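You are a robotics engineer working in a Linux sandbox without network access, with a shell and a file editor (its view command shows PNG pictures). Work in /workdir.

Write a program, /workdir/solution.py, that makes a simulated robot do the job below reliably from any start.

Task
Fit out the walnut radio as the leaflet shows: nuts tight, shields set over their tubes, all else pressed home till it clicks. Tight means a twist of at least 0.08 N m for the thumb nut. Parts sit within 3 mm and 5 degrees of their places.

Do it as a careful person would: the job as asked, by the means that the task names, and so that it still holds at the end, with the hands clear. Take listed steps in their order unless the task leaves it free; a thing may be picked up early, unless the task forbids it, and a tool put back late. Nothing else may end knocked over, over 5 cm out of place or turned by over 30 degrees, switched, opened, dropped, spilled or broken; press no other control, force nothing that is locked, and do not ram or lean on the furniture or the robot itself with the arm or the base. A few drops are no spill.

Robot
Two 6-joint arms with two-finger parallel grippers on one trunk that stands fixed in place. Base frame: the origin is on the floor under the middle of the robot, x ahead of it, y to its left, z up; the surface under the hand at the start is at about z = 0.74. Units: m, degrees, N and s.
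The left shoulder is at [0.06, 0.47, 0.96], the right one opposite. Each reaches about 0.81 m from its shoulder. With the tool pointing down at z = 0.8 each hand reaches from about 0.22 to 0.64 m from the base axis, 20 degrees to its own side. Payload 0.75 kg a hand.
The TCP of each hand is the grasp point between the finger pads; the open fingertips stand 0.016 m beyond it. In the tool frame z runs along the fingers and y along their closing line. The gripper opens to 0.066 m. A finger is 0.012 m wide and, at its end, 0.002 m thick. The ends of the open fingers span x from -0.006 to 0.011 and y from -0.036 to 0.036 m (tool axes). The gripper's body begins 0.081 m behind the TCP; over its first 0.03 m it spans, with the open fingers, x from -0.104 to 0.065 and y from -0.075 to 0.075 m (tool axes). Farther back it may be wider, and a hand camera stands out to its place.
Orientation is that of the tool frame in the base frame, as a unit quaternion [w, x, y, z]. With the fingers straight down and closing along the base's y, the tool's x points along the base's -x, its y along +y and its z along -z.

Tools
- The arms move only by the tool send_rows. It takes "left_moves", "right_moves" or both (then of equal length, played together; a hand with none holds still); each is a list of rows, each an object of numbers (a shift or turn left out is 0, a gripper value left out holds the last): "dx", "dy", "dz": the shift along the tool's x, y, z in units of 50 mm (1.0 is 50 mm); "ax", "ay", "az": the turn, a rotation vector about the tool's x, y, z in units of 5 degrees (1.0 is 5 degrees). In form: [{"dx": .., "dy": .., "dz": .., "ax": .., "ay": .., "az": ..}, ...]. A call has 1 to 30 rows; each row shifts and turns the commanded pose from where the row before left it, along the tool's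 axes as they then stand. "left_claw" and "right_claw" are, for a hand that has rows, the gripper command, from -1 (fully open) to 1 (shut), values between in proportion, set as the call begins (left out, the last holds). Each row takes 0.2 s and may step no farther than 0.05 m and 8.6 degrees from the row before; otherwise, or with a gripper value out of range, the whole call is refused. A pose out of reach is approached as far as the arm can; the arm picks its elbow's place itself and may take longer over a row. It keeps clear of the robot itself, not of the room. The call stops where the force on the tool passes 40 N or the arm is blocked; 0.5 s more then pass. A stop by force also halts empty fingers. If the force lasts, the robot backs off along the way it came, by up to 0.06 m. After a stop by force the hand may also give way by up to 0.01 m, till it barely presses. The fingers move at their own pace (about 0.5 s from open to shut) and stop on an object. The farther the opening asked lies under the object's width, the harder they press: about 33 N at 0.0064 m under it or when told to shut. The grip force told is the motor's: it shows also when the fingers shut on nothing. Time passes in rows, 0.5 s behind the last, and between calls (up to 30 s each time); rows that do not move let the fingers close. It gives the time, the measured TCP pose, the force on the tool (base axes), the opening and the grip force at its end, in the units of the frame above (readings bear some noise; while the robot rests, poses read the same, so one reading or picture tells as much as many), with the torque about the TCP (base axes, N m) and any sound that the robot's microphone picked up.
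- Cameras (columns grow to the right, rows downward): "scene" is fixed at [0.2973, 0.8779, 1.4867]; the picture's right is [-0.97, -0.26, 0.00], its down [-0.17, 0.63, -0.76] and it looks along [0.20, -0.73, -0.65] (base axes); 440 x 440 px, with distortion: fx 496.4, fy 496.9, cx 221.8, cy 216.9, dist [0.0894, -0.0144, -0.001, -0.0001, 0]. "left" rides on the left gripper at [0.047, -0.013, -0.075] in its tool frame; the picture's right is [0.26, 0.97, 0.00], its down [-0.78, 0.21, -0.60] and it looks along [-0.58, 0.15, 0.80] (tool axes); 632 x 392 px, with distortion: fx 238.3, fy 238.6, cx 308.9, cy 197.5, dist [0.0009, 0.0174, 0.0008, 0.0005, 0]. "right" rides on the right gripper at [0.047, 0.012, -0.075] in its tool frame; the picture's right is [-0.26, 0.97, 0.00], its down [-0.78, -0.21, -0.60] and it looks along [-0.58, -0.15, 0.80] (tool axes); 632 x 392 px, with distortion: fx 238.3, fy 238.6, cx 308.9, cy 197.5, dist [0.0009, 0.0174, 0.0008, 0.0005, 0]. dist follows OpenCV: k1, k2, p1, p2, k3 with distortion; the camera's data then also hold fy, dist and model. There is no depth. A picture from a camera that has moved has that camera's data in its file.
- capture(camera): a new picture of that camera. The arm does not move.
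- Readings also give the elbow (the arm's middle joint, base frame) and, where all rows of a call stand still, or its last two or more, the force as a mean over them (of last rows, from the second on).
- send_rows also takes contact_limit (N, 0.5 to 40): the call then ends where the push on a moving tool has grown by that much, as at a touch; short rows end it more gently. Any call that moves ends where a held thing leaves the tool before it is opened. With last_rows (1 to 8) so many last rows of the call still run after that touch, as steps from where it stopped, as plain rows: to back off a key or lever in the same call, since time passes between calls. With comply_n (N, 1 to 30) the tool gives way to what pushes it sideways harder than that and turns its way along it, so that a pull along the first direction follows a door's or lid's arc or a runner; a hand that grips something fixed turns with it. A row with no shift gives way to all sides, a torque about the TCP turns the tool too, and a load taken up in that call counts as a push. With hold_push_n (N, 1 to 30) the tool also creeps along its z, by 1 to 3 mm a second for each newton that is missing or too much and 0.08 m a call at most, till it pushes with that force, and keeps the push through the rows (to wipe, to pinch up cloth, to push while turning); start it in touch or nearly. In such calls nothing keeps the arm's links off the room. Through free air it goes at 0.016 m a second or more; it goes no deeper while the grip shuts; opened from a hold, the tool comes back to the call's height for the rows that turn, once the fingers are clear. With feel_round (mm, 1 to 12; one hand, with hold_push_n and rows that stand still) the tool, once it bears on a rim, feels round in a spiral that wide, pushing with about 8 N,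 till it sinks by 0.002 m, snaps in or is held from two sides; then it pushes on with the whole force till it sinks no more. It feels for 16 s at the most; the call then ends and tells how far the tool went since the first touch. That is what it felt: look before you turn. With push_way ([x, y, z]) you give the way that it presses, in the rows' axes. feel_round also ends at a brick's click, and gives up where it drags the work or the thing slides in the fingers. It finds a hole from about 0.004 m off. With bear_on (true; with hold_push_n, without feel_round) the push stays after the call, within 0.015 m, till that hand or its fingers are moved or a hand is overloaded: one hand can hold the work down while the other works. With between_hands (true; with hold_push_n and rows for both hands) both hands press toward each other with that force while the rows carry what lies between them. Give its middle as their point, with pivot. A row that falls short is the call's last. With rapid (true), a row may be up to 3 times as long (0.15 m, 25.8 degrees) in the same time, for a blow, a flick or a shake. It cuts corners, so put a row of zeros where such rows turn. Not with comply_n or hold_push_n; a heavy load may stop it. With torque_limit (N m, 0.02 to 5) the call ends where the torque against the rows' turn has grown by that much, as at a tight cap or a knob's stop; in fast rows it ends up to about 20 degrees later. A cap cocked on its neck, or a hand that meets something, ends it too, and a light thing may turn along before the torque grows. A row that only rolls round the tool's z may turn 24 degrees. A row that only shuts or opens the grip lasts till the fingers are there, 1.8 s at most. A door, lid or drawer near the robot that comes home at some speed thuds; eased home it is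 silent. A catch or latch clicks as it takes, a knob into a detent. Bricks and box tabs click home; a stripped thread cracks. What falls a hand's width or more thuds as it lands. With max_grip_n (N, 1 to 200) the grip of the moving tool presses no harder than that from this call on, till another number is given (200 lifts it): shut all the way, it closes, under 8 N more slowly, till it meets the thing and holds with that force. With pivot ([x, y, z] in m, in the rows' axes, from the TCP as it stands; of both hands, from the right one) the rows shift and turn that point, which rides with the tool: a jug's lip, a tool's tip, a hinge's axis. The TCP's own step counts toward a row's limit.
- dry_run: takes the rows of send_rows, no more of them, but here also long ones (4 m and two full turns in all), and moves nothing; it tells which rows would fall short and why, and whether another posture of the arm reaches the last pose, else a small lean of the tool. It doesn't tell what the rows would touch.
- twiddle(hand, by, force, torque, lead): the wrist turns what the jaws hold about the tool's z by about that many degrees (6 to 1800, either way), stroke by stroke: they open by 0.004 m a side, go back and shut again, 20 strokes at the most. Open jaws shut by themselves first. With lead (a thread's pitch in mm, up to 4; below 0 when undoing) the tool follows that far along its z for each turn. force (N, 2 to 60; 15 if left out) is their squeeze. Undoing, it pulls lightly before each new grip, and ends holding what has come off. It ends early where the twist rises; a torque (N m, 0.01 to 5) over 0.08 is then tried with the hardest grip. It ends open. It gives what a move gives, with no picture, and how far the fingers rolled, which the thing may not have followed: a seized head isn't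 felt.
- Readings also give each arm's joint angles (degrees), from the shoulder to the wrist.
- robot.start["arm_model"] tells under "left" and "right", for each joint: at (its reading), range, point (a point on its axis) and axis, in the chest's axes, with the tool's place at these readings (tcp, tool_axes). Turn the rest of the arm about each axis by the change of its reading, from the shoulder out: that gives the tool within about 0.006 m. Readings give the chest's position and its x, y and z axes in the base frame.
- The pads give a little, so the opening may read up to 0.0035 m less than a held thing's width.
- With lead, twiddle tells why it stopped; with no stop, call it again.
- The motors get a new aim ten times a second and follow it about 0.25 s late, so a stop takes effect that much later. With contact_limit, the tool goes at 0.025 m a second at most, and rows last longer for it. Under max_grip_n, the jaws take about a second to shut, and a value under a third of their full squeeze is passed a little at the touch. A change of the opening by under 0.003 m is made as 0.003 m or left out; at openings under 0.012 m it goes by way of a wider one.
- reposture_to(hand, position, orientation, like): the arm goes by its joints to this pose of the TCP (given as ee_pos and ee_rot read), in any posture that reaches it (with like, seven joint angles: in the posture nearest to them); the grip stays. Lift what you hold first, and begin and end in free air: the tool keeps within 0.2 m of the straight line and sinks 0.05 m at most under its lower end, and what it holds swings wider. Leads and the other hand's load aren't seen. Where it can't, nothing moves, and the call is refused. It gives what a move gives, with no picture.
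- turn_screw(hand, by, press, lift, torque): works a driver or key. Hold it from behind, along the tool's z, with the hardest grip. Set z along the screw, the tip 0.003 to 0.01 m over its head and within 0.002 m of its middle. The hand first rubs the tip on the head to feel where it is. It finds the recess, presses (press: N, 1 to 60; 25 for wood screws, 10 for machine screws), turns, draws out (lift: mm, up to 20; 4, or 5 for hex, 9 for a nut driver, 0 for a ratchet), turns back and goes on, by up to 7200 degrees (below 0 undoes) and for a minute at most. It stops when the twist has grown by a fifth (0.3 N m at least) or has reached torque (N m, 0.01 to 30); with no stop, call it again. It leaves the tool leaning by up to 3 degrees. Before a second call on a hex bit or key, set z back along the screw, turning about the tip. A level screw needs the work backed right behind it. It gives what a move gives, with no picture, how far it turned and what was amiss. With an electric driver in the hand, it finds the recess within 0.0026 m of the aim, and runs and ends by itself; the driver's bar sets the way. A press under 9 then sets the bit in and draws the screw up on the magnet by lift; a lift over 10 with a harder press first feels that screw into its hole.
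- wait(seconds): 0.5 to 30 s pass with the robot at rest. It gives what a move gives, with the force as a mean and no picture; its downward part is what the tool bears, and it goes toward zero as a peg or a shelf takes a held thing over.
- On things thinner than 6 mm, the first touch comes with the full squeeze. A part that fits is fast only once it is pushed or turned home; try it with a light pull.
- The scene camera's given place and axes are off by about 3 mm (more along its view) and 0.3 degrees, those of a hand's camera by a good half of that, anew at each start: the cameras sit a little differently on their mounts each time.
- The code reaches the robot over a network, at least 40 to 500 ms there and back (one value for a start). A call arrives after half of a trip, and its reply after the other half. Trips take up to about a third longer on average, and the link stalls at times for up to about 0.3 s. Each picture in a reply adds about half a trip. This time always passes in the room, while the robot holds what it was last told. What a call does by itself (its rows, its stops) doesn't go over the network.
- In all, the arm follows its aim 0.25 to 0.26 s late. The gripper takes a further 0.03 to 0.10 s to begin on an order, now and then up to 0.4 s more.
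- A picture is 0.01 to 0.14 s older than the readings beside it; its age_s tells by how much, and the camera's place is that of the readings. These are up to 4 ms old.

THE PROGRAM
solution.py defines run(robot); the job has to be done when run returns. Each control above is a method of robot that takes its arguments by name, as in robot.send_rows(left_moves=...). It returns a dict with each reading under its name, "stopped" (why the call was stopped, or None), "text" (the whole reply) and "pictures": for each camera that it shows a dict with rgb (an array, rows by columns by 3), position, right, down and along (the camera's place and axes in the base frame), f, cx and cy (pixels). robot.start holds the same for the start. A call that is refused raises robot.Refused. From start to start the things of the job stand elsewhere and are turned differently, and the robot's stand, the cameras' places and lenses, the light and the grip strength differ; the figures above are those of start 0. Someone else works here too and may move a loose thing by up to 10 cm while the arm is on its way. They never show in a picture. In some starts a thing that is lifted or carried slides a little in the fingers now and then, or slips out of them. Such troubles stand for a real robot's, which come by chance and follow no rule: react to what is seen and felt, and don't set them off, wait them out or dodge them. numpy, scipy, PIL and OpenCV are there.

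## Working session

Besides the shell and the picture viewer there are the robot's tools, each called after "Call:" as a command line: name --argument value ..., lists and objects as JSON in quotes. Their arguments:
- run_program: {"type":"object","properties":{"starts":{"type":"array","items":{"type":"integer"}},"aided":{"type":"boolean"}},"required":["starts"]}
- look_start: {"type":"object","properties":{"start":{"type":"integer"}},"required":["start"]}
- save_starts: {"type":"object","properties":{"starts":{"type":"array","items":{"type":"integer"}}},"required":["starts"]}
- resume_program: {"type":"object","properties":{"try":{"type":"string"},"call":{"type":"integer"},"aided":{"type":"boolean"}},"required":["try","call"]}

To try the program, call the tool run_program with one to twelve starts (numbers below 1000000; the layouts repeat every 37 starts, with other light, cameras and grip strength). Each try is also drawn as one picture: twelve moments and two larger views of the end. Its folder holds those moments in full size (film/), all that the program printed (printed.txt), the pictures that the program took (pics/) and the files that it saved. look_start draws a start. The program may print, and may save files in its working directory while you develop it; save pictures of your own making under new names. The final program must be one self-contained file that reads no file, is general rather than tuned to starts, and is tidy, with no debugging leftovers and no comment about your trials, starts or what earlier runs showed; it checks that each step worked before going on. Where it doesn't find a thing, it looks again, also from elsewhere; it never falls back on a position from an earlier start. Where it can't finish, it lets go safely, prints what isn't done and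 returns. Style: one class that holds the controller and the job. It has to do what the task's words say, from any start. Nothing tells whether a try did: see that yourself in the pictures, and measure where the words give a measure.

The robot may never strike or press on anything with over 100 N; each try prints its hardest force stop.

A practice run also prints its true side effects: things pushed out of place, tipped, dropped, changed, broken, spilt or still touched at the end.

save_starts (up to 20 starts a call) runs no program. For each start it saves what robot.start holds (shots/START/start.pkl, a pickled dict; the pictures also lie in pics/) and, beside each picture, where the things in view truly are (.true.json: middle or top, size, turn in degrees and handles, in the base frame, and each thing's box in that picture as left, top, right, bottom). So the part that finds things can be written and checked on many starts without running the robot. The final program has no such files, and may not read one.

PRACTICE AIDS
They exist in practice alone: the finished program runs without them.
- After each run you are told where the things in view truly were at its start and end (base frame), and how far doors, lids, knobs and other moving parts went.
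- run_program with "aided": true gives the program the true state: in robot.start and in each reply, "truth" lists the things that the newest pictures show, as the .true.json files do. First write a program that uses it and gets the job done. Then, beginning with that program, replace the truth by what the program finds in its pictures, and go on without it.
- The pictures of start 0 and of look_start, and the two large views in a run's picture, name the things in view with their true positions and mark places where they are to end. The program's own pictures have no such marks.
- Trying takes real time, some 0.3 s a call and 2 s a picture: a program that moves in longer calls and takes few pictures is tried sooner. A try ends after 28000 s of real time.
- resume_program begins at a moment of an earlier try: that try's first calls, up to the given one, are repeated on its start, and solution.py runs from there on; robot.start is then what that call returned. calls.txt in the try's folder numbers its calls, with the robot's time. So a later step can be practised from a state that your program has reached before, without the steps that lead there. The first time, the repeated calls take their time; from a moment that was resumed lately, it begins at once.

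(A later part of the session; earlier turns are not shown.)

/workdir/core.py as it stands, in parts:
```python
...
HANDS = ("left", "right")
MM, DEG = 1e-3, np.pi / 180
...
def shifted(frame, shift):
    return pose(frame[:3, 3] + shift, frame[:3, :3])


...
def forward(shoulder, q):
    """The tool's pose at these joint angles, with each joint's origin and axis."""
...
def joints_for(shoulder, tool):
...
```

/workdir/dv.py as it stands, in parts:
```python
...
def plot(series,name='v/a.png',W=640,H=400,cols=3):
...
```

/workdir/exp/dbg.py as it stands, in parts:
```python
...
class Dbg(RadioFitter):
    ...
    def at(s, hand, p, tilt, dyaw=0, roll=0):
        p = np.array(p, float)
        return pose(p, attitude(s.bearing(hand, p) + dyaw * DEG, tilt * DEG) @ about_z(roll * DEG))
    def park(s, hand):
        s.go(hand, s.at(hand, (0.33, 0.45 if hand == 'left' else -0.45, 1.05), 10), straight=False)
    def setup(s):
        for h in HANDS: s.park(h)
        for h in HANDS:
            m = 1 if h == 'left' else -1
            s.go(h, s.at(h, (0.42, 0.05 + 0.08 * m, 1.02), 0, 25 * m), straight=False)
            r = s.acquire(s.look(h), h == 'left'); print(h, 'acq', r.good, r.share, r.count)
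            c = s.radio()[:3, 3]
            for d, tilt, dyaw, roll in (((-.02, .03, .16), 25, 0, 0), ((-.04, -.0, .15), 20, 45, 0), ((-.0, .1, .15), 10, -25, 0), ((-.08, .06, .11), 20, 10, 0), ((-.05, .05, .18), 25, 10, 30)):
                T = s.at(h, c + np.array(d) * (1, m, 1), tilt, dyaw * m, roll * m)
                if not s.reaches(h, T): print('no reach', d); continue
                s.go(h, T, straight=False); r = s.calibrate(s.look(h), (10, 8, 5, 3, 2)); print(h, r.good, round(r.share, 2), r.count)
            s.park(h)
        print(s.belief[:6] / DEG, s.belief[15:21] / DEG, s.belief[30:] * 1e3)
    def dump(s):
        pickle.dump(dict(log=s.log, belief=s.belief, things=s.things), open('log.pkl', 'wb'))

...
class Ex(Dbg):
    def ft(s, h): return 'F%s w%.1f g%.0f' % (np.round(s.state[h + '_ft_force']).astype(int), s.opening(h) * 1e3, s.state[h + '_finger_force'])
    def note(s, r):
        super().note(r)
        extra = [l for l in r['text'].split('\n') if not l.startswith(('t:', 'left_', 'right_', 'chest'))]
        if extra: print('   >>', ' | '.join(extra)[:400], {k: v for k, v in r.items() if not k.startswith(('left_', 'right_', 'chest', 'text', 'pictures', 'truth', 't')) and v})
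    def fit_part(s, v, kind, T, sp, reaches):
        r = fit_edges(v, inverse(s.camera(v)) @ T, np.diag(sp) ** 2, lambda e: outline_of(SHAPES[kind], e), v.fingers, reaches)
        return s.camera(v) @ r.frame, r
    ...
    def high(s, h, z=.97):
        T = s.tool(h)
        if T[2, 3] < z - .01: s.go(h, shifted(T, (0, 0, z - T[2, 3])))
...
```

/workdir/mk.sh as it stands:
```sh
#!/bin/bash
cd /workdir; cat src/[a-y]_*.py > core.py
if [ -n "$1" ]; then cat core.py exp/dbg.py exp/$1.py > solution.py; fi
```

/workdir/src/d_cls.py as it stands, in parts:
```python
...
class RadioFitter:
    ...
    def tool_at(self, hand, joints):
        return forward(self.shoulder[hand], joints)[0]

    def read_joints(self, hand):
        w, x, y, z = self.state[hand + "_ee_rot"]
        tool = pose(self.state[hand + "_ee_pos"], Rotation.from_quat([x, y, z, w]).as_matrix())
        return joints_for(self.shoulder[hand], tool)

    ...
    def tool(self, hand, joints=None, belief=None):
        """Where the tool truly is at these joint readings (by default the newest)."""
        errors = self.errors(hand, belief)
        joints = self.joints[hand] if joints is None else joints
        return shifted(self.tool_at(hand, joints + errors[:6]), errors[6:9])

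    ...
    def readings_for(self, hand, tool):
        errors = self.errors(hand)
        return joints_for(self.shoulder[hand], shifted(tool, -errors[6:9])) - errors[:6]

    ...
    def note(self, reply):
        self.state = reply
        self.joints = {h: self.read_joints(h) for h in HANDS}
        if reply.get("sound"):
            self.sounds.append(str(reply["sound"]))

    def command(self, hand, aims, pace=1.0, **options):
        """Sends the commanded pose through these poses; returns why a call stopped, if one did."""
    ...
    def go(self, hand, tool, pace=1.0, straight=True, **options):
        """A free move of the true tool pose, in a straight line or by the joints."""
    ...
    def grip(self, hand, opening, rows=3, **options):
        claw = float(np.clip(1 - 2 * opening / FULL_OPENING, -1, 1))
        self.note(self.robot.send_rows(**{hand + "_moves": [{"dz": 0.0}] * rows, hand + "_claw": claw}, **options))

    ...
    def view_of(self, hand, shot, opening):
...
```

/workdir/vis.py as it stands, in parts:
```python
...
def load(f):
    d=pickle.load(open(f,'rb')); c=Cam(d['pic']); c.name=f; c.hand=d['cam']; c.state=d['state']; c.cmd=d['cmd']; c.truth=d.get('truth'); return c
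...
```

View /workdir/v/a.png

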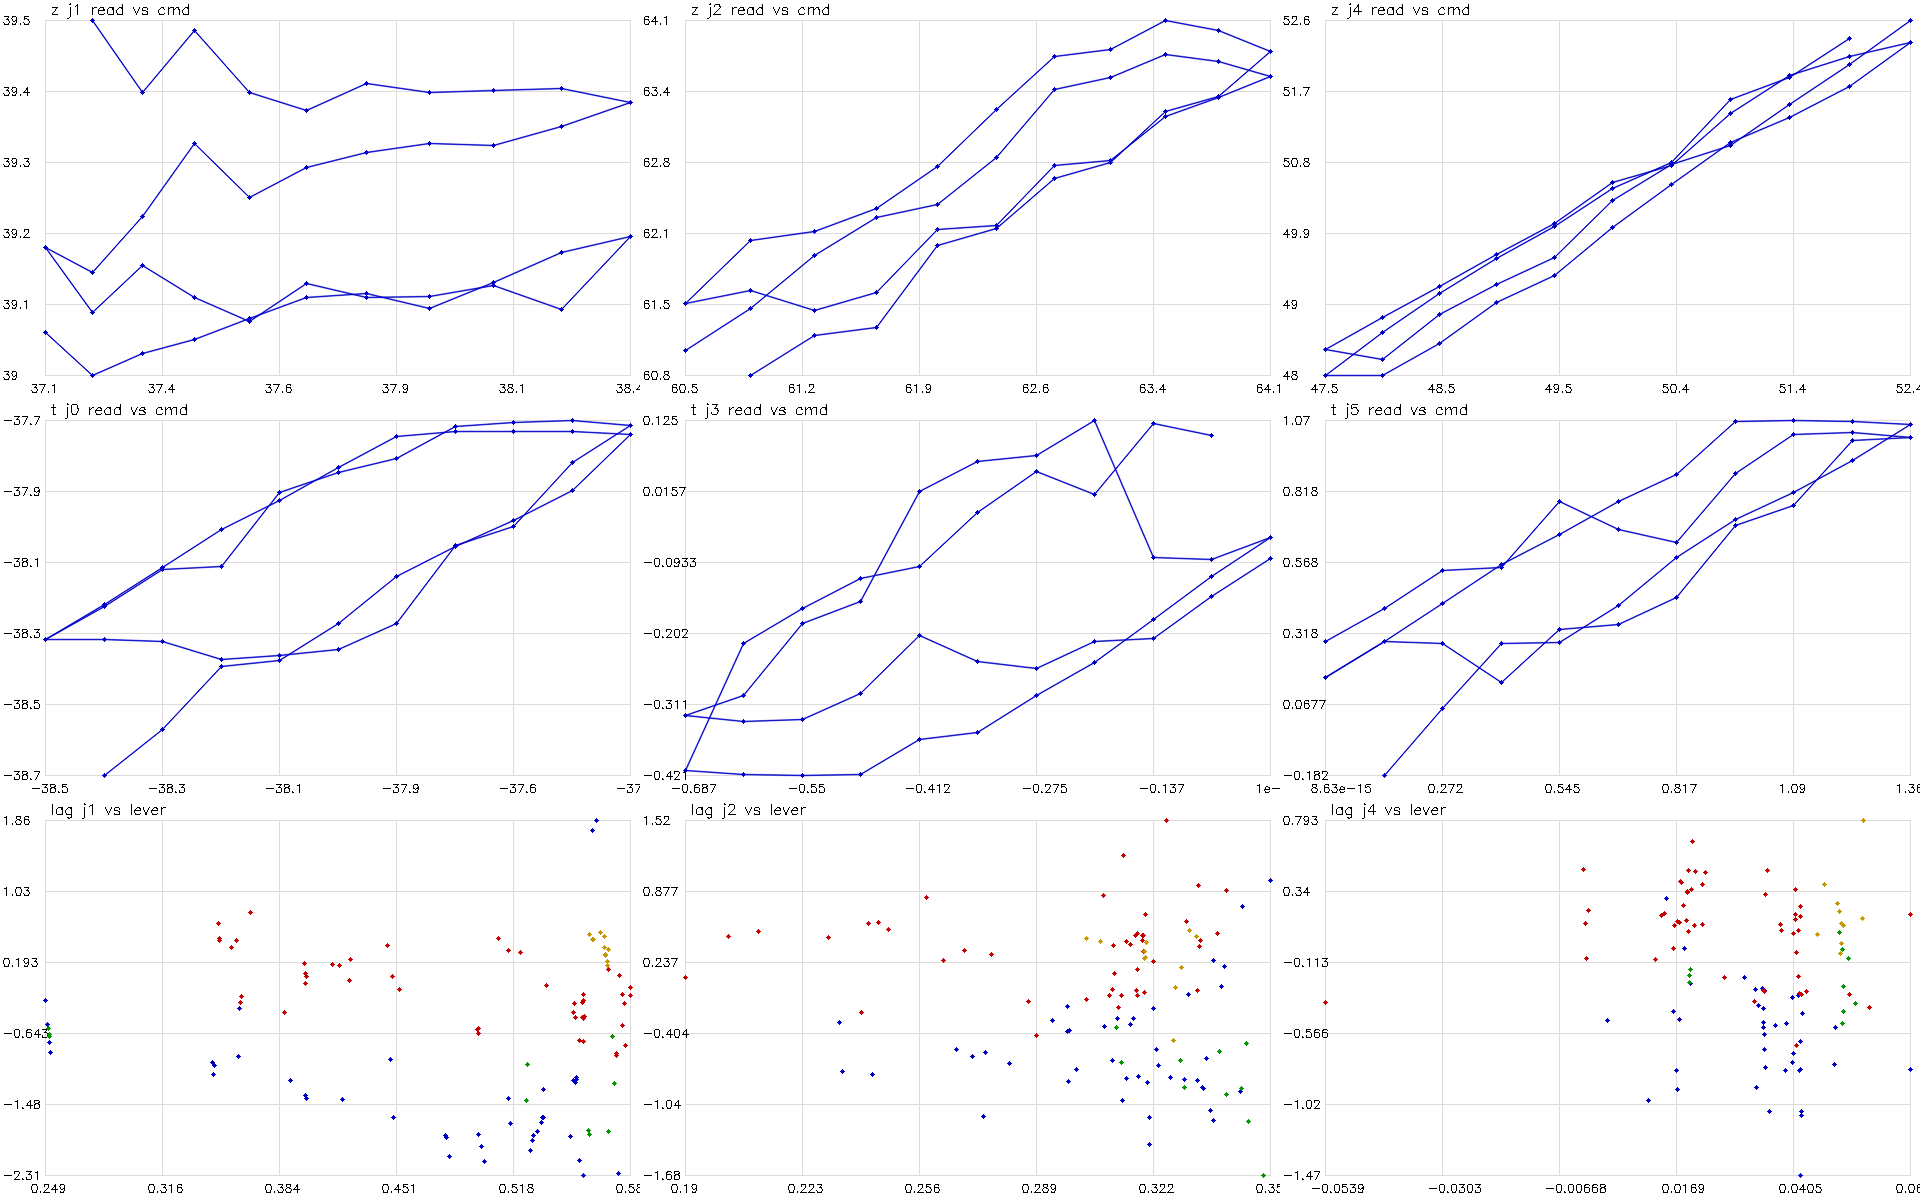

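```bash
cd /workdir; python - <<'E'
import re
s=open('src/d_cls.py').read()
s=s.replace('''        if reply.get("sound"):
            self.sounds.append(str(reply["sound"]))
''','''        self.sounds.append(reply.get("heard", ""))

    def anchor(self, hand):
        """Gives the arm its commanded pose outright, as rows can only step on from the last one."""
        x, y, z, w = Rotation.from_matrix(self.aim[hand][:3, :3]).as_quat().tolist()
        self.note(self.robot.reposture_to(hand=hand, position=self.aim[hand][:3, 3].tolist(), orientation=[w, x, y, z]))
''')
open('src/d_cls.py','w').write(s)
s=open('exp/dbg.py').read()
a=s.index("        extra = [l for"); b=s.index("    def fit_part")
s=s[:a]+"""        extra = [l for l in r['text'].split('\\n') if not l.startswith(('t:', 'left_', 'right_', 'chest', 'stops so far')) and 'joints allow' not in l]
        if extra: print('   >>', ' | '.join(extra)[:300])
"""+s[b:]
s=s.replace("        for h in HANDS: s.park(h)\n","        for h in HANDS: s.anchor(h); s.park(h)\n").replace("s.at(h, (0.42, 0.05 + 0.08 * m, 1.02), 0, 25 * m)","s.at(h, (0.40, 0.14 * m, 1.02), 0, 25 * m)")
open('exp/dbg.py','w').write(s)
E
cat > exp/e4.py <<'E'
def run(robot):
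    s = Ex(robot); L = []
    for h in HANDS: s.anchor(h); s.park(h)
    def cap(h):
        shot = robot.capture(camera=h)['pictures'][h]; s.joints[h] = s.view_of(h, shot, 0).joints
    def rec(h, tag):
        r = s.read_joints(h); cap(h)
        L.append(dict(h=h, tag=tag, t=s.state['t'], c=joints_for(s.shoulder[h], s.aim[h]), q=s.joints[h], r=r, F=np.r_[s.state[h + '_ft_force'], s.state[h + '_wrist_torque']]))
    def jq(h, *qs): return s.command(h, [s.tool_at(h, q) for q in qs])
    band = np.array([.2, 1.1, .5, .25, .3, .2]) * DEG; bias = np.array([0, -.7, -.2, 0, -.2, 0]) * DEG
    for k, (h, p, tilt) in enumerate((('left', (.58, .1, .93), 35), ('right', (.5, -.12, .88), 20), ('right', (.42, -.3, .88), 10))):
        T = s.at(h, p, tilt); s.go(h, shifted(T, (0, 0, .08)), straight=False); q0 = s.readings_for(h, T) + bias
        jq(h, q0 - band * 2.5)
        for u in list(np.linspace(-2.5, 2.5, 13)) + list(np.linspace(2.5, -2.5, 13)):
            jq(h, q0 + u * band); rec(h, 'loop%d' % k)
        rng = np.random.default_rng(k)
        for i in range(8):
            d = rng.normal(0, .15 * DEG, 6)
            jq(h, *[q0 + d + band * a * (-1) ** j for j, a in enumerate(np.linspace(2.4, 0, 15)) for _ in range(2)]); rec(h, 'dith%d' % k)
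        s.park(h)
    h = 'right'; s.grip(h, 0)
    for k, (p, tilt) in enumerate((((.68, -.45, .76), 40),)):
        T = s.at(h, p, tilt); s.go(h, shifted(T, (0, 0, .15)), straight=False); s.go(h, shifted(T, (0, 0, .02))); s.go(h, shifted(T, (0, 0, -.012)), .3); rec(h, 'push')
        _, o, a = forward(s.shoulder[h], s.joints[h]); Jv = np.cross(a, s.tool(h)[:3, 3] + .016 * s.tool(h)[:3, 2] - o); K = np.array([400, 430, 270, 110, 110, 100]); q0 = joints_for(s.shoulder[h], s.aim[h])
        for f in ((0, 0, 5), (0, 0, 10), (0, 0, 15), (0, 0, 20), (0, 0, 25), (4, 0, 25), (8, 0, 25), (0, 0, 25), (-4, 0, 25), (-8, 0, 25), (0, 0, 25), (0, 4, 25), (0, 8, 25), (0, 0, 25), (0, -4, 25), (0, -8, 25), (0, 0, 25), (0, 0, 30), (0, 0, 20), (0, 0, 10), (0, 0, 0)):
            st = jq(h, q0 - Jv @ f / K); rec(h, 'push'); print(f, s.ft(h), (L[-1]['c'] - L[-1]['q']) / DEG, s.tool(h)[:3, 3] * 1e3)
            if st: break
        s.high(h)
    pickle.dump(L, open('sys.pkl', 'wb'))
E
./mk.sh e4
```

```text
(no output)
```

Call:
run_program --starts '[1,2]' --aided true

```text
start 1: the program ran to its end; ended at 477 s after 289 calls; force stops 1, the hardest at 40 N; side effects: none; picture: runs/011_start1/film.png
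truly, at the start (base frame, m): walnut radio middle [0.492, 0.038, 0.78], turned -90.0 degrees; tube shield middle [0.645, 0.237, 0.79], turned -79.0 degrees; tube shield middle [0.647, 0.329, 0.79], turned -114.0 degrees; thumb nut middle [0.584, -0.274, 0.747], turned -112.0 degrees; thumb nut middle [0.614, -0.345, 0.747], turned -61.0 degrees; radio tube middle [0.478, 0.321, 0.791], turned -95.0 degrees; radio tube middle [0.548, 0.316, 0.791], turned -95.0 degrees; radio tube middle [0.473, 0.251, 0.791], turned -95.0 degrees; radio tube middle [0.543, 0.246, 0.791], turned -95.0 degrees; red coil middle [0.694, 0.424, 0.771], turned -78.0 degrees; green coil middle [0.44, 0.41, 0.771], turned -85.0 degrees; yellow coil middle [0.532, 0.484, 0.771], turned -119.0 degrees; tuning dial middle [0.334, -0.133, 0.752], turned -100.0 degrees; tuning dial middle [0.37, -0.268, 0.752], turned -56.0 degrees; small knob middle [0.449, -0.169, 0.752], turned -73.0 degrees; small knob middle [0.524, -0.205, 0.752], turned -118.0 degrees
truly, at the end (base frame, m): walnut radio middle [0.492, 0.038, 0.78], turned -90.0 degrees; tube shield middle [0.645, 0.237, 0.79], turned -79.0 degrees; tube shield middle [0.647, 0.329, 0.79], turned -114.0 degrees; thumb nut middle [0.584, -0.274, 0.747], turned -112.0 degrees; thumb nut middle [0.614, -0.345, 0.747], turned -61.0 degrees; radio tube middle [0.478, 0.321, 0.791], turned -95.0 degrees; radio tube middle [0.548, 0.316, 0.791], turned -95.0 degrees; radio tube middle [0.473, 0.251, 0.791], turned -95.0 degrees; radio tube middle [0.543, 0.246, 0.791], turned -95.0 degrees; red coil middle [0.694, 0.424, 0.771], turned -78.0 degrees; green coil middle [0.44, 0.41, 0.771], turned -85.0 degrees; yellow coil middle [0.532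, 0.484, 0.771], turned -119.0 degrees; tuning dial middle [0.334, -0.133, 0.752], turned -100.0 degrees; tuning dial middle [0.37, -0.268, 0.752], turned -56.0 degrees; small knob middle [0.449, -0.169, 0.752], turned -73.0 degrees; small knob middle [0.524, -0.205, 0.752], turned -118.0 degrees
   >> stopped in row 4 (right hand): the force on the tool passed its limit at 40 N (the readings are from after the stop); the commanded pose is now the measured one
(0, 0, 5) F[6 0 3] w0.0 g0 [-0.07  0.42  0.24 -1.58  0.62  1.52] [ 681.93 -450.22  758.88]
(0, 0, 10) F[6 0 4] w0.0 g0 [-0.1   0.85  0.62 -0.72  0.95  0.67] [ 681.81 -450.21  758.84]
(0, 0, 15) F[8 0 9] w0.0 g0 [-0.09  1.32  1.05 -1.49  0.94  1.16] [ 681.25 -450.02  758.77]
(0, 0, 20) F[12  0 11] w0.0 g0 [-0.11  1.74  1.4  -0.98  1.37  0.59] [ 681.14 -450.05  758.59]
(0, 0, 25) F[15  0 12] w0.0 g0 [-0.01  2.23  1.64 -2.94  1.85  2.64] [ 680.78 -450.14  758.71]
(4, 0, 25) F[13  0 14] w0.0 g0 [-0.14  2.35  1.98 -0.22  1.92 -0.25] [ 680.33 -450.01  758.42]
(8, 0, 25) F[16  0 15] w0.0 g0 [-0.13  2.62  2.19 -0.35  1.82  0.11] [ 679.08 -450.02  758.48]
(0, 0, 25) F[11  0 16] w0.0 g0 [-0.18  2.39  1.43  0.1   1.5  -0.55] [ 679.16 -449.92  758.39]
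(-4, 0, 25) F[ 5  1 15] w0.0 g0 [-0.05  2.32  1.11 -2.66  1.07  2.53] [ 679.   -450.    758.58]
(-8, 0, 25) F[ 0  0 16] w0.0 g0 [-0.04  2.2   0.77 -3.02  0.88  2.86] [ 679.14 -450.09  758.62]
(0, 0, 25) F[ 8  0 17] w0.0 g0 [-0.09  2.41  1.35 -1.22  1.62  1.05] [ 679.03 -450.26  758.37]
(0, 4, 25) F[ 9  1 17] w0.0 g0 [-0.51  2.41  1.35 -0.45  1.66 -0.06] [ 678.98 -450.07  758.24]
(0, 8, 25) F[ 8  2 15] w0.0 g0 [-0.85  2.43  1.33 -0.48  1.7  -0.02] [ 678.89 -450.24  758.25]
(0, 0, 25) F[ 8  0 14] w0.0 g0 [-0.2   2.42  1.31  0.62  1.64 -1.01] [ 678.88 -449.94  758.28]
(0, -4, 25) F[10 -1 14] w0.0 g0 [ 0.23  2.45  1.35 -0.79  1.41  0.68] [ 678.77 -449.97  758.5 ]
(0, -8, 25) F[10  0 13] w0.0 g0 [ 0.54  2.45  1.34  0.28  1.36 -0.51] [ 678.72 -449.96  758.46]
(0, 0, 25) F[ 6  0 15] w0.0 g0 [-0.04  2.4   1.46 -2.52  1.38  2.65] [ 679.02 -450.13  758.37]
(0, 0, 30) F[11  1 18] w0.0 g0 [-0.15  2.89  1.69 -0.4   1.83  0.05] [ 678.53 -449.98  758.36]
(0, 0, 20) F[ 5  1 13] w0.0 g0 [-0.16  2.06  0.92 -0.23  1.06 -0.11] [ 678.52 -450.    758.44]
(0, 0, 10) F[-2  0  9] w0.0 g0 [-0.15  1.21  0.23 -0.68  0.25  0.56] [ 678.76 -449.84  758.64]
(0, 0, 0) F[-5  0  2] w0.0 g0 [-0.13  0.39 -0.57 -0.46 -0.38  0.35] [ 679.  -450.2  759. ]

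start 2: the program ran to its end; ended at 403 s after 289 calls; force stops 0; side effects: none; picture: runs/011_start2/film.png
truly, at the start (base frame, m): walnut radio middle [0.484, 0.036, 0.78], turned -93.0 degrees; tube shield middle [0.614, 0.275, 0.79], turned -104.0 degrees; tube shield middle [0.648, 0.365, 0.79], turned -70.0 degrees; thumb nut middle [0.596, -0.306, 0.747], turned -92.0 degrees; thumb nut middle [0.485, -0.332, 0.747], turned -95.0 degrees; radio tube middle [0.386, 0.358, 0.791], turned -103.0 degrees; radio tube middle [0.455, 0.342, 0.791], turned -103.0 degrees; radio tube middle [0.37, 0.29, 0.791], turned -103.0 degrees; radio tube middle [0.439, 0.274, 0.791], turned -103.0 degrees; red coil middle [0.563, 0.485, 0.771], turned -73.0 degrees; green coil middle [0.452, 0.478, 0.771], turned -58.0 degrees; yellow coil middle [0.545, 0.371, 0.771], turned -121.0 degrees; tuning dial middle [0.378, -0.195, 0.752], turned -76.0 degrees; tuning dial middle [0.385, -0.299, 0.752], turned -87.0 degrees; small knob middle [0.645, -0.081, 0.752], turned -84.0 degrees; small knob middle [0.467, -0.253, 0.752], turned -59.0 degrees
truly, at the end (base frame, m): walnut radio middle [0.484, 0.036, 0.78], turned -93.0 degrees; tube shield middle [0.614, 0.275, 0.79], turned -104.0 degrees; tube shield middle [0.648, 0.365, 0.79], turned -70.0 degrees; thumb nut middle [0.596, -0.306, 0.747], turned -92.0 degrees; thumb nut middle [0.485, -0.332, 0.747], turned -95.0 degrees; radio tube middle [0.386, 0.358, 0.791], turned -103.0 degrees; radio tube middle [0.455, 0.342, 0.791], turned -103.0 degrees; radio tube middle [0.37, 0.29, 0.791], turned -103.0 degrees; radio tube middle [0.439, 0.274, 0.791], turned -103.0 degrees; red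 coil middle [0.563, 0.485, 0.771], turned -73.0 degrees; green coil middle [0.452, 0.478, 0.771], turned -58.0 degrees; yellow coil middle [0.545, 0.371, 0.771], turned -121.0 degrees; tuning dial middle [0.378, -0.195, 0.752], turned -76.0 degrees; tuning dial middle [0.385, -0.299, 0.752], turned -87.0 degrees; small knob middle [0.645, -0.081, 0.752], turned -84.0 degrees; small knob middle [0.467, -0.253, 0.752], turned -59.0 degrees
(0, 0, 5) F[-18  -2  23] w0.0 g24 [ 0.33  1.5  -0.46 -1.76  0.42  2.19] [ 681.63 -451.16  759.78]
(0, 0, 10) F[-17  -1  25] w0.0 g24 [ 0.27  1.92 -0.02 -0.3   0.7   0.57] [ 681.68 -451.17  759.82]
(0, 0, 15) F[-13  -2  27] w0.0 g24 [ 0.2   2.32  0.57  1.09  0.66 -0.88] [ 681.75 -451.09  759.9 ]
(0, 0, 20) F[-8 -1 31] w0.0 g23 [ 0.19  2.71  0.97  1.26  1.09 -1.03] [ 681.87 -451.11  759.77]
(0, 0, 25) F[-9  0 33] w0.0 g23 [ 0.28  3.11  1.38 -0.02  1.45  0.15] [ 681.96 -451.36  759.73]
(4, 0, 25) F[-4  1 35] w0.0 g24 [ 0.31  3.22  1.71 -0.33  1.75  0.46] [ 681.95 -451.43  759.68]
(8, 0, 25) F[-3  0 34] w0.0 g24 [ 0.27  3.33  2.02  0.54  2.07 -0.34] [ 681.95 -451.38  759.69]
(0, 0, 25) F[-7 -1 33] w0.0 g24 [ 0.24  3.12  1.4   0.67  1.34 -0.48] [ 681.83 -451.28  759.74]
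(-4, 0, 25) F[-9 -2 31] w0.0 g24 [ 0.22  3.    1.15  0.21  0.91 -0.09] [ 681.91 -451.05  759.76]
(-8, 0, 25) F[-12  -1  32] w0.0 g24 [ 0.2   2.89  0.83  0.29  0.6  -0.2 ] [ 681.91 -450.97  759.78]
(0, 0, 25) F[-6 -1 34] w0.0 g23 [ 0.2   3.07  1.46  1.05  1.36 -0.9 ] [ 682.04 -451.04  759.58]
(0, 4, 25) F[-8  0 37] w0.0 g23 [-0.07  3.07  1.36 -0.34  1.6   0.38] [ 681.99 -451.46  759.4 ]
(0, 8, 25) F[-8  1 34] w0.0 g24 [-0.55  3.07  1.4   1.8   1.54 -1.71] [ 681.97 -451.21  759.41]
(0, 0, 25) F[-7  0 34] w0.0 g24 [ 0.14  3.07  1.54  1.95  1.14 -1.79] [ 681.97 -450.94  759.61]
(0, -4, 25) F[-6  0 33] w0.0 g24 [ 0.63  3.07  1.54 -0.35  1.1   0.52] [ 681.97 -451.09  759.62]
(0, -8, 25) F[-6 -3 32] w0.0 g23 [ 1.01  3.05  1.5  -0.77  1.17  1.06] [ 682.01 -451.07  759.5 ]
(0, 0, 25) F[-10  -1  34] w0.0 g24 [ 0.21  3.05  1.55  0.6   1.15 -0.33] [ 682.   -450.97  759.49]
(0, 0, 30) F[-6 -1 36] w0.0 g24 [ 0.22  3.46  1.94  0.66  1.54 -0.37] [ 682.   -451.08  759.4 ]
(0, 0, 20) F[-13   0  33] w0.0 g24 [ 0.28  2.64  1.17 -0.52  0.76  0.7 ] [ 681.98 -451.11  759.53]
(0, 0, 10) F[-18  -1  26] w0.0 g24 [ 0.21  1.8   0.54  0.71 -0.28 -0.62] [ 682.09 -451.05  759.83]
(0, 0, 0) F[-20  -1  22] w0.0 g24 [ 0.28  0.97 -0.36 -0.9  -0.7   1.37] [ 682.26 -451.    759.95]
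```

```bash
cd /workdir; python - <<'E'
from dv import *
np.set_printoptions(precision=2)
LL=[pickle.load(open(f,'rb')) for f in sorted(glob.glob('runs/011*/sys.pkl'))]
S=[]
for j in range(6):
    sets=[]
    for L in LL:
        for k in range(3):
            M=[l for l in L if l['tag']=='loop%d'%k]; c=np.array([l['c'][j] for l in M])/DEG; q=np.array([l['q'][j] for l in M])/DEG
            sets.append((c-c.mean(),c-q,1))
    S.append((f'lag j{j} vs cmd',sets))
plot(S)
for L in LL:
    for k in range(3):
        M=[l for l in L if l['tag']=='dith%d'%k]; lag=np.array([l['c']-l['q'] for l in M])/DEG; sh=np.array([.06,.47 if M[0]['h']=='left' else -.47,.96])
        e=np.array([(forward(sh,l['c'])[0]-forward(sh,l['q'])[0])[:3,3] for l in M])*1e3
        print(k,lag.mean(0),lag.std(0),e.std(0),'read-cam',np.std([l['r']-l['q'] for l in M],0)/DEG)
E
```

```text
0 [ 0.01 -1.35 -0.72  0.03  0.01 -0.03] [0.08 0.18 0.29 0.28 0.31 0.32] [0.86 0.57 2.21] read-cam [0.03 0.04 0.09 0.08 0.11 0.11]
1 [-0.02 -1.07 -0.59  0.1   0.03 -0.01] [0.05 0.2  0.29 0.12 0.18 0.14] [0.84 0.54 1.47] read-cam [0.02 0.02 0.06 0.05 0.07 0.09]
2 [-0.06 -0.83 -0.63 -0.06  0.36  0.06] [0.07 0.16 0.18 0.11 0.14 0.17] [0.65 0.54 1.06] read-cam [0.03 0.03 0.04 0.06 0.03 0.08]
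0 [-0.12 -1.71  0.05  0.51 -0.2  -0.48] [0.08 0.17 0.3  0.14 0.2  0.23] [0.85 0.67 1.6 ] read-cam [0.02 0.04 0.1  0.05 0.1  0.09]
1 [ 0.05 -1.08 -0.61  0.14  0.07 -0.11] [0.1  0.12 0.15 0.12 0.2  0.14] [0.92 0.85 0.95] read-cam [0.02 0.03 0.08 0.06 0.08 0.09]
2 [-0.04 -0.77 -0.7   0.15  0.23 -0.11] [0.14 0.15 0.08 0.12 0.12 0.15] [0.87 0.79 0.92] read-cam [0.03 0.04 0.04 0.06 0.05 0.09]
```

View /workdir/v/a.png

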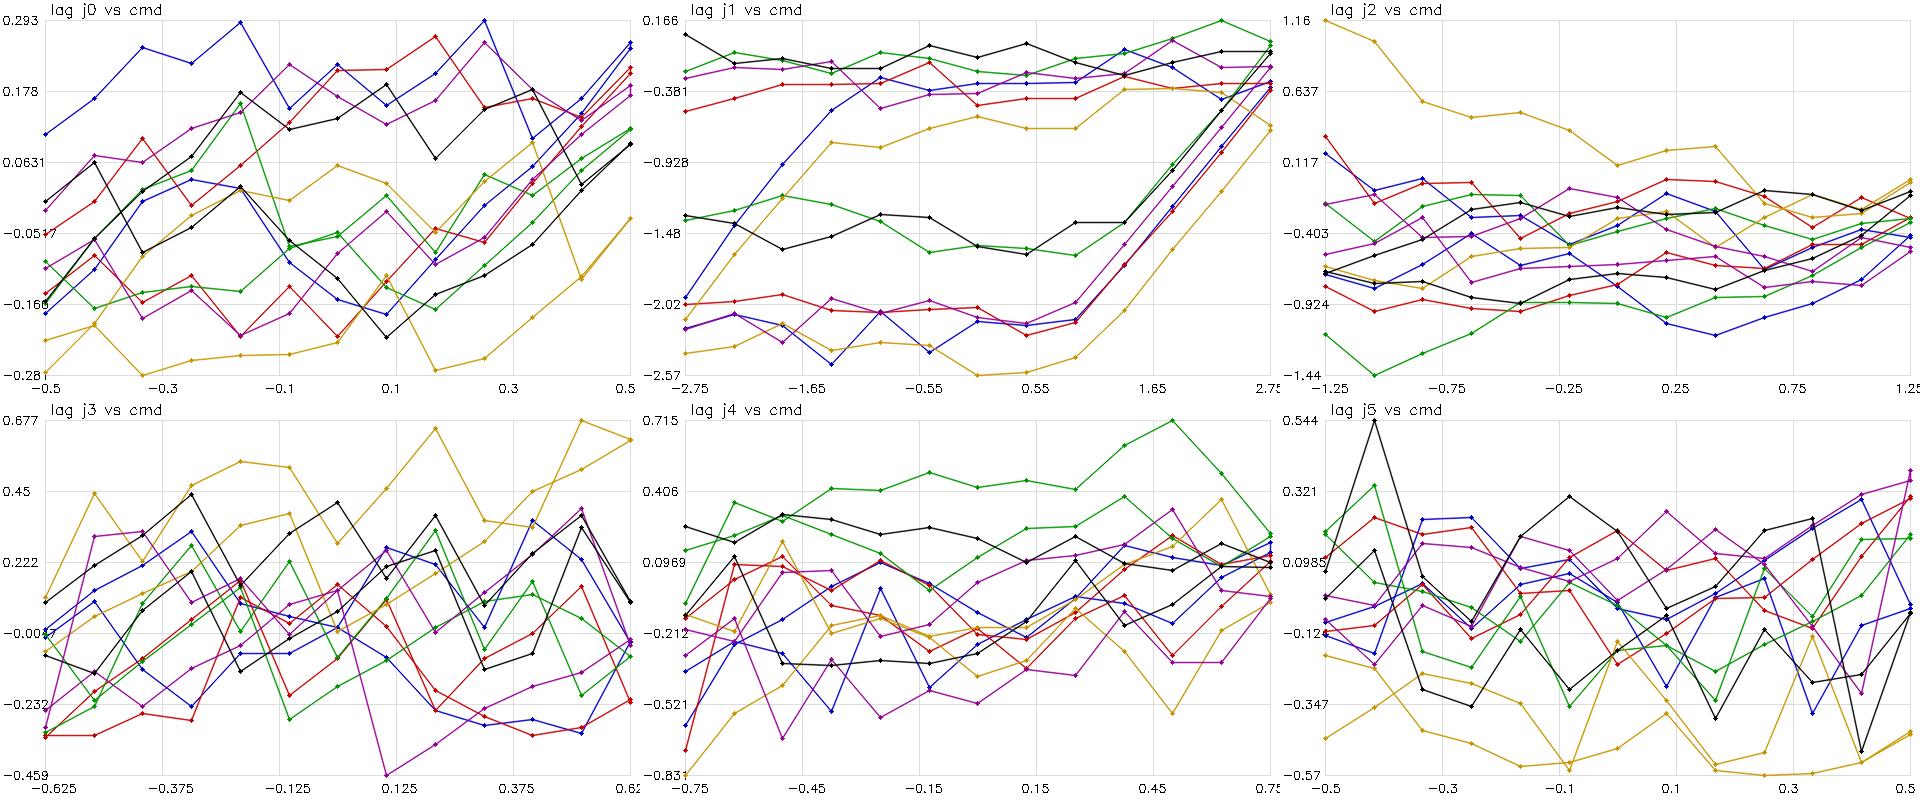

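```bash
cd /workdir; cat > exp/e5.py <<'E'
def run(robot):
    s = Ex(robot); L = []
    for h in HANDS: s.anchor(h); s.park(h)
    def rec(h, tag):
        r = s.read_joints(h); shot = robot.capture(camera=h)['pictures'][h]; s.joints[h] = s.view_of(h, shot, 0).joints
        L.append(dict(h=h, tag=tag, t=s.state['t'], c=joints_for(s.shoulder[h], s.aim[h]), q=s.joints[h], r=r, j=s.state[h + '_joint angles']))
    def jq(h, *qs): return s.command(h, [s.tool_at(h, q) for q in qs])
    h = 'right'; T = s.at(h, (.5, -.12, .88), 20); s.go(h, shifted(T, (0, 0, .08)), straight=False); q0 = s.readings_for(h, T)
    jq(h, q0 - 2 * DEG)
    for u in np.arange(40): jq(h, q0 + u * .02 * DEG); rec(h, 'fine')
    jq(h, q0 - 2 * DEG)
    for u in np.arange(40): jq(h, q0 + np.array([u * .02, 0, 0, 0, 0, 0]) * DEG); rec(h, 'waist')
    jq(h, q0 - 2 * DEG)
    for u in np.arange(25): s.aim[h] = s.tool_at(h, q0 + u * .02 * DEG); s.anchor(h); rec(h, 'repo')
    pickle.dump(L, open('sys.pkl', 'wb'))
E
./mk.sh e5; python - <<'E'
from dv import *
np.set_printoptions(precision=2)
LL=[pickle.load(open(f,'rb')) for f in sorted(glob.glob('runs/011*/sys.pkl'))]
S=[[] for j in range(6)]
for L in LL:
    M=[l for l in L if l['tag']=='push']; tau=[]
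    for l in M:
        T,o,a=forward(np.zeros(3),l['q']); tau.append(-(np.cross(a,T[:3,3]-o)@l['F'][:3]+a@l['F'][3:]))
    tau=np.array(tau); lag=np.array([l['c']-l['q'] for l in M])/DEG
    for j in range(6): S[j].append((lag[:,j],tau[:,j],1))
    print(M[0]['q']/DEG)
plot([(f'tau j{j} vs lag',S[j]) for j in range(6)],'v/b.png',H=300)
E
```

```text
[ 1.93 49.5  81.9  -2.09  8.    2.29]
[ 1.82 49.29 82.24 -1.44  7.68  1.44]
```

Call:
run_program --starts '[1]' --aided true

```text
start 1: the program ran to its end; ended at 220 s after 218 calls; force stops 0; side effects: none; picture: runs/012_start1/film.png
truly, at the start (base frame, m): walnut radio middle [0.492, 0.038, 0.78], turned -90.0 degrees; tube shield middle [0.645, 0.237, 0.79], turned -79.0 degrees; tube shield middle [0.647, 0.329, 0.79], turned -114.0 degrees; thumb nut middle [0.584, -0.274, 0.747], turned -112.0 degrees; thumb nut middle [0.614, -0.345, 0.747], turned -61.0 degrees; radio tube middle [0.478, 0.321, 0.791], turned -95.0 degrees; radio tube middle [0.548, 0.316, 0.791], turned -95.0 degrees; radio tube middle [0.473, 0.251, 0.791], turned -95.0 degrees; radio tube middle [0.543, 0.246, 0.791], turned -95.0 degrees; red coil middle [0.694, 0.424, 0.771], turned -78.0 degrees; green coil middle [0.44, 0.41, 0.771], turned -85.0 degrees; yellow coil middle [0.532, 0.484, 0.771], turned -119.0 degrees; tuning dial middle [0.334, -0.133, 0.752], turned -100.0 degrees; tuning dial middle [0.37, -0.268, 0.752], turned -56.0 degrees; small knob middle [0.449, -0.169, 0.752], turned -73.0 degrees; small knob middle [0.524, -0.205, 0.752], turned -118.0 degrees
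truly, at the end (base frame, m): walnut radio middle [0.492, 0.038, 0.78], turned -90.0 degrees; tube shield middle [0.645, 0.237, 0.79], turned -79.0 degrees; tube shield middle [0.647, 0.329, 0.79], turned -114.0 degrees; thumb nut middle [0.584, -0.274, 0.747], turned -112.0 degrees; thumb nut middle [0.614, -0.345, 0.747], turned -61.0 degrees; radio tube middle [0.478, 0.321, 0.791], turned -95.0 degrees; radio tube middle [0.548, 0.316, 0.791], turned -95.0 degrees; radio tube middle [0.473, 0.251, 0.791], turned -95.0 degrees; radio tube middle [0.543, 0.246, 0.791], turned -95.0 degrees; red coil middle [0.694, 0.424, 0.771], turned -78.0 degrees; green coil middle [0.44, 0.41, 0.771], turned -85.0 degrees; yellow coil middle [0.532, 0.484, 0.771], turned -119.0 degrees; tuning dial middle [0.334, -0.133, 0.752], turned -100.0 degrees; tuning dial middle [0.37, -0.268, 0.752], turned -56.0 degrees; small knob middle [0.449, -0.169, 0.752], turned -73.0 degrees; small knob middle [0.524, -0.205, 0.752], turned -118.0 degrees
```

```bash
cd /workdir; python - <<'E'
from dv import *
L=pickle.load(open(glob.glob('runs/012*/sys.pkl')[0],'rb'))
S=[]
for j in range(6):
    sets=[]
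    for tag in('fine','waist','repo'):
        M=[l for l in L if l['tag']==tag]; sets.append((np.arange(len(M))*.02,[(l['q'][j]-L[0]['c'][j])/DEG for l in M],1))
    S.append((f'q j{j} vs step',sets))
plot(S,H=300)
a=cv2.imread('v/a.png'); b=cv2.imread('v/b.png'); cv2.imwrite('v/a.png',np.vstack([a,b]))
E
```

```text
(no output)
```

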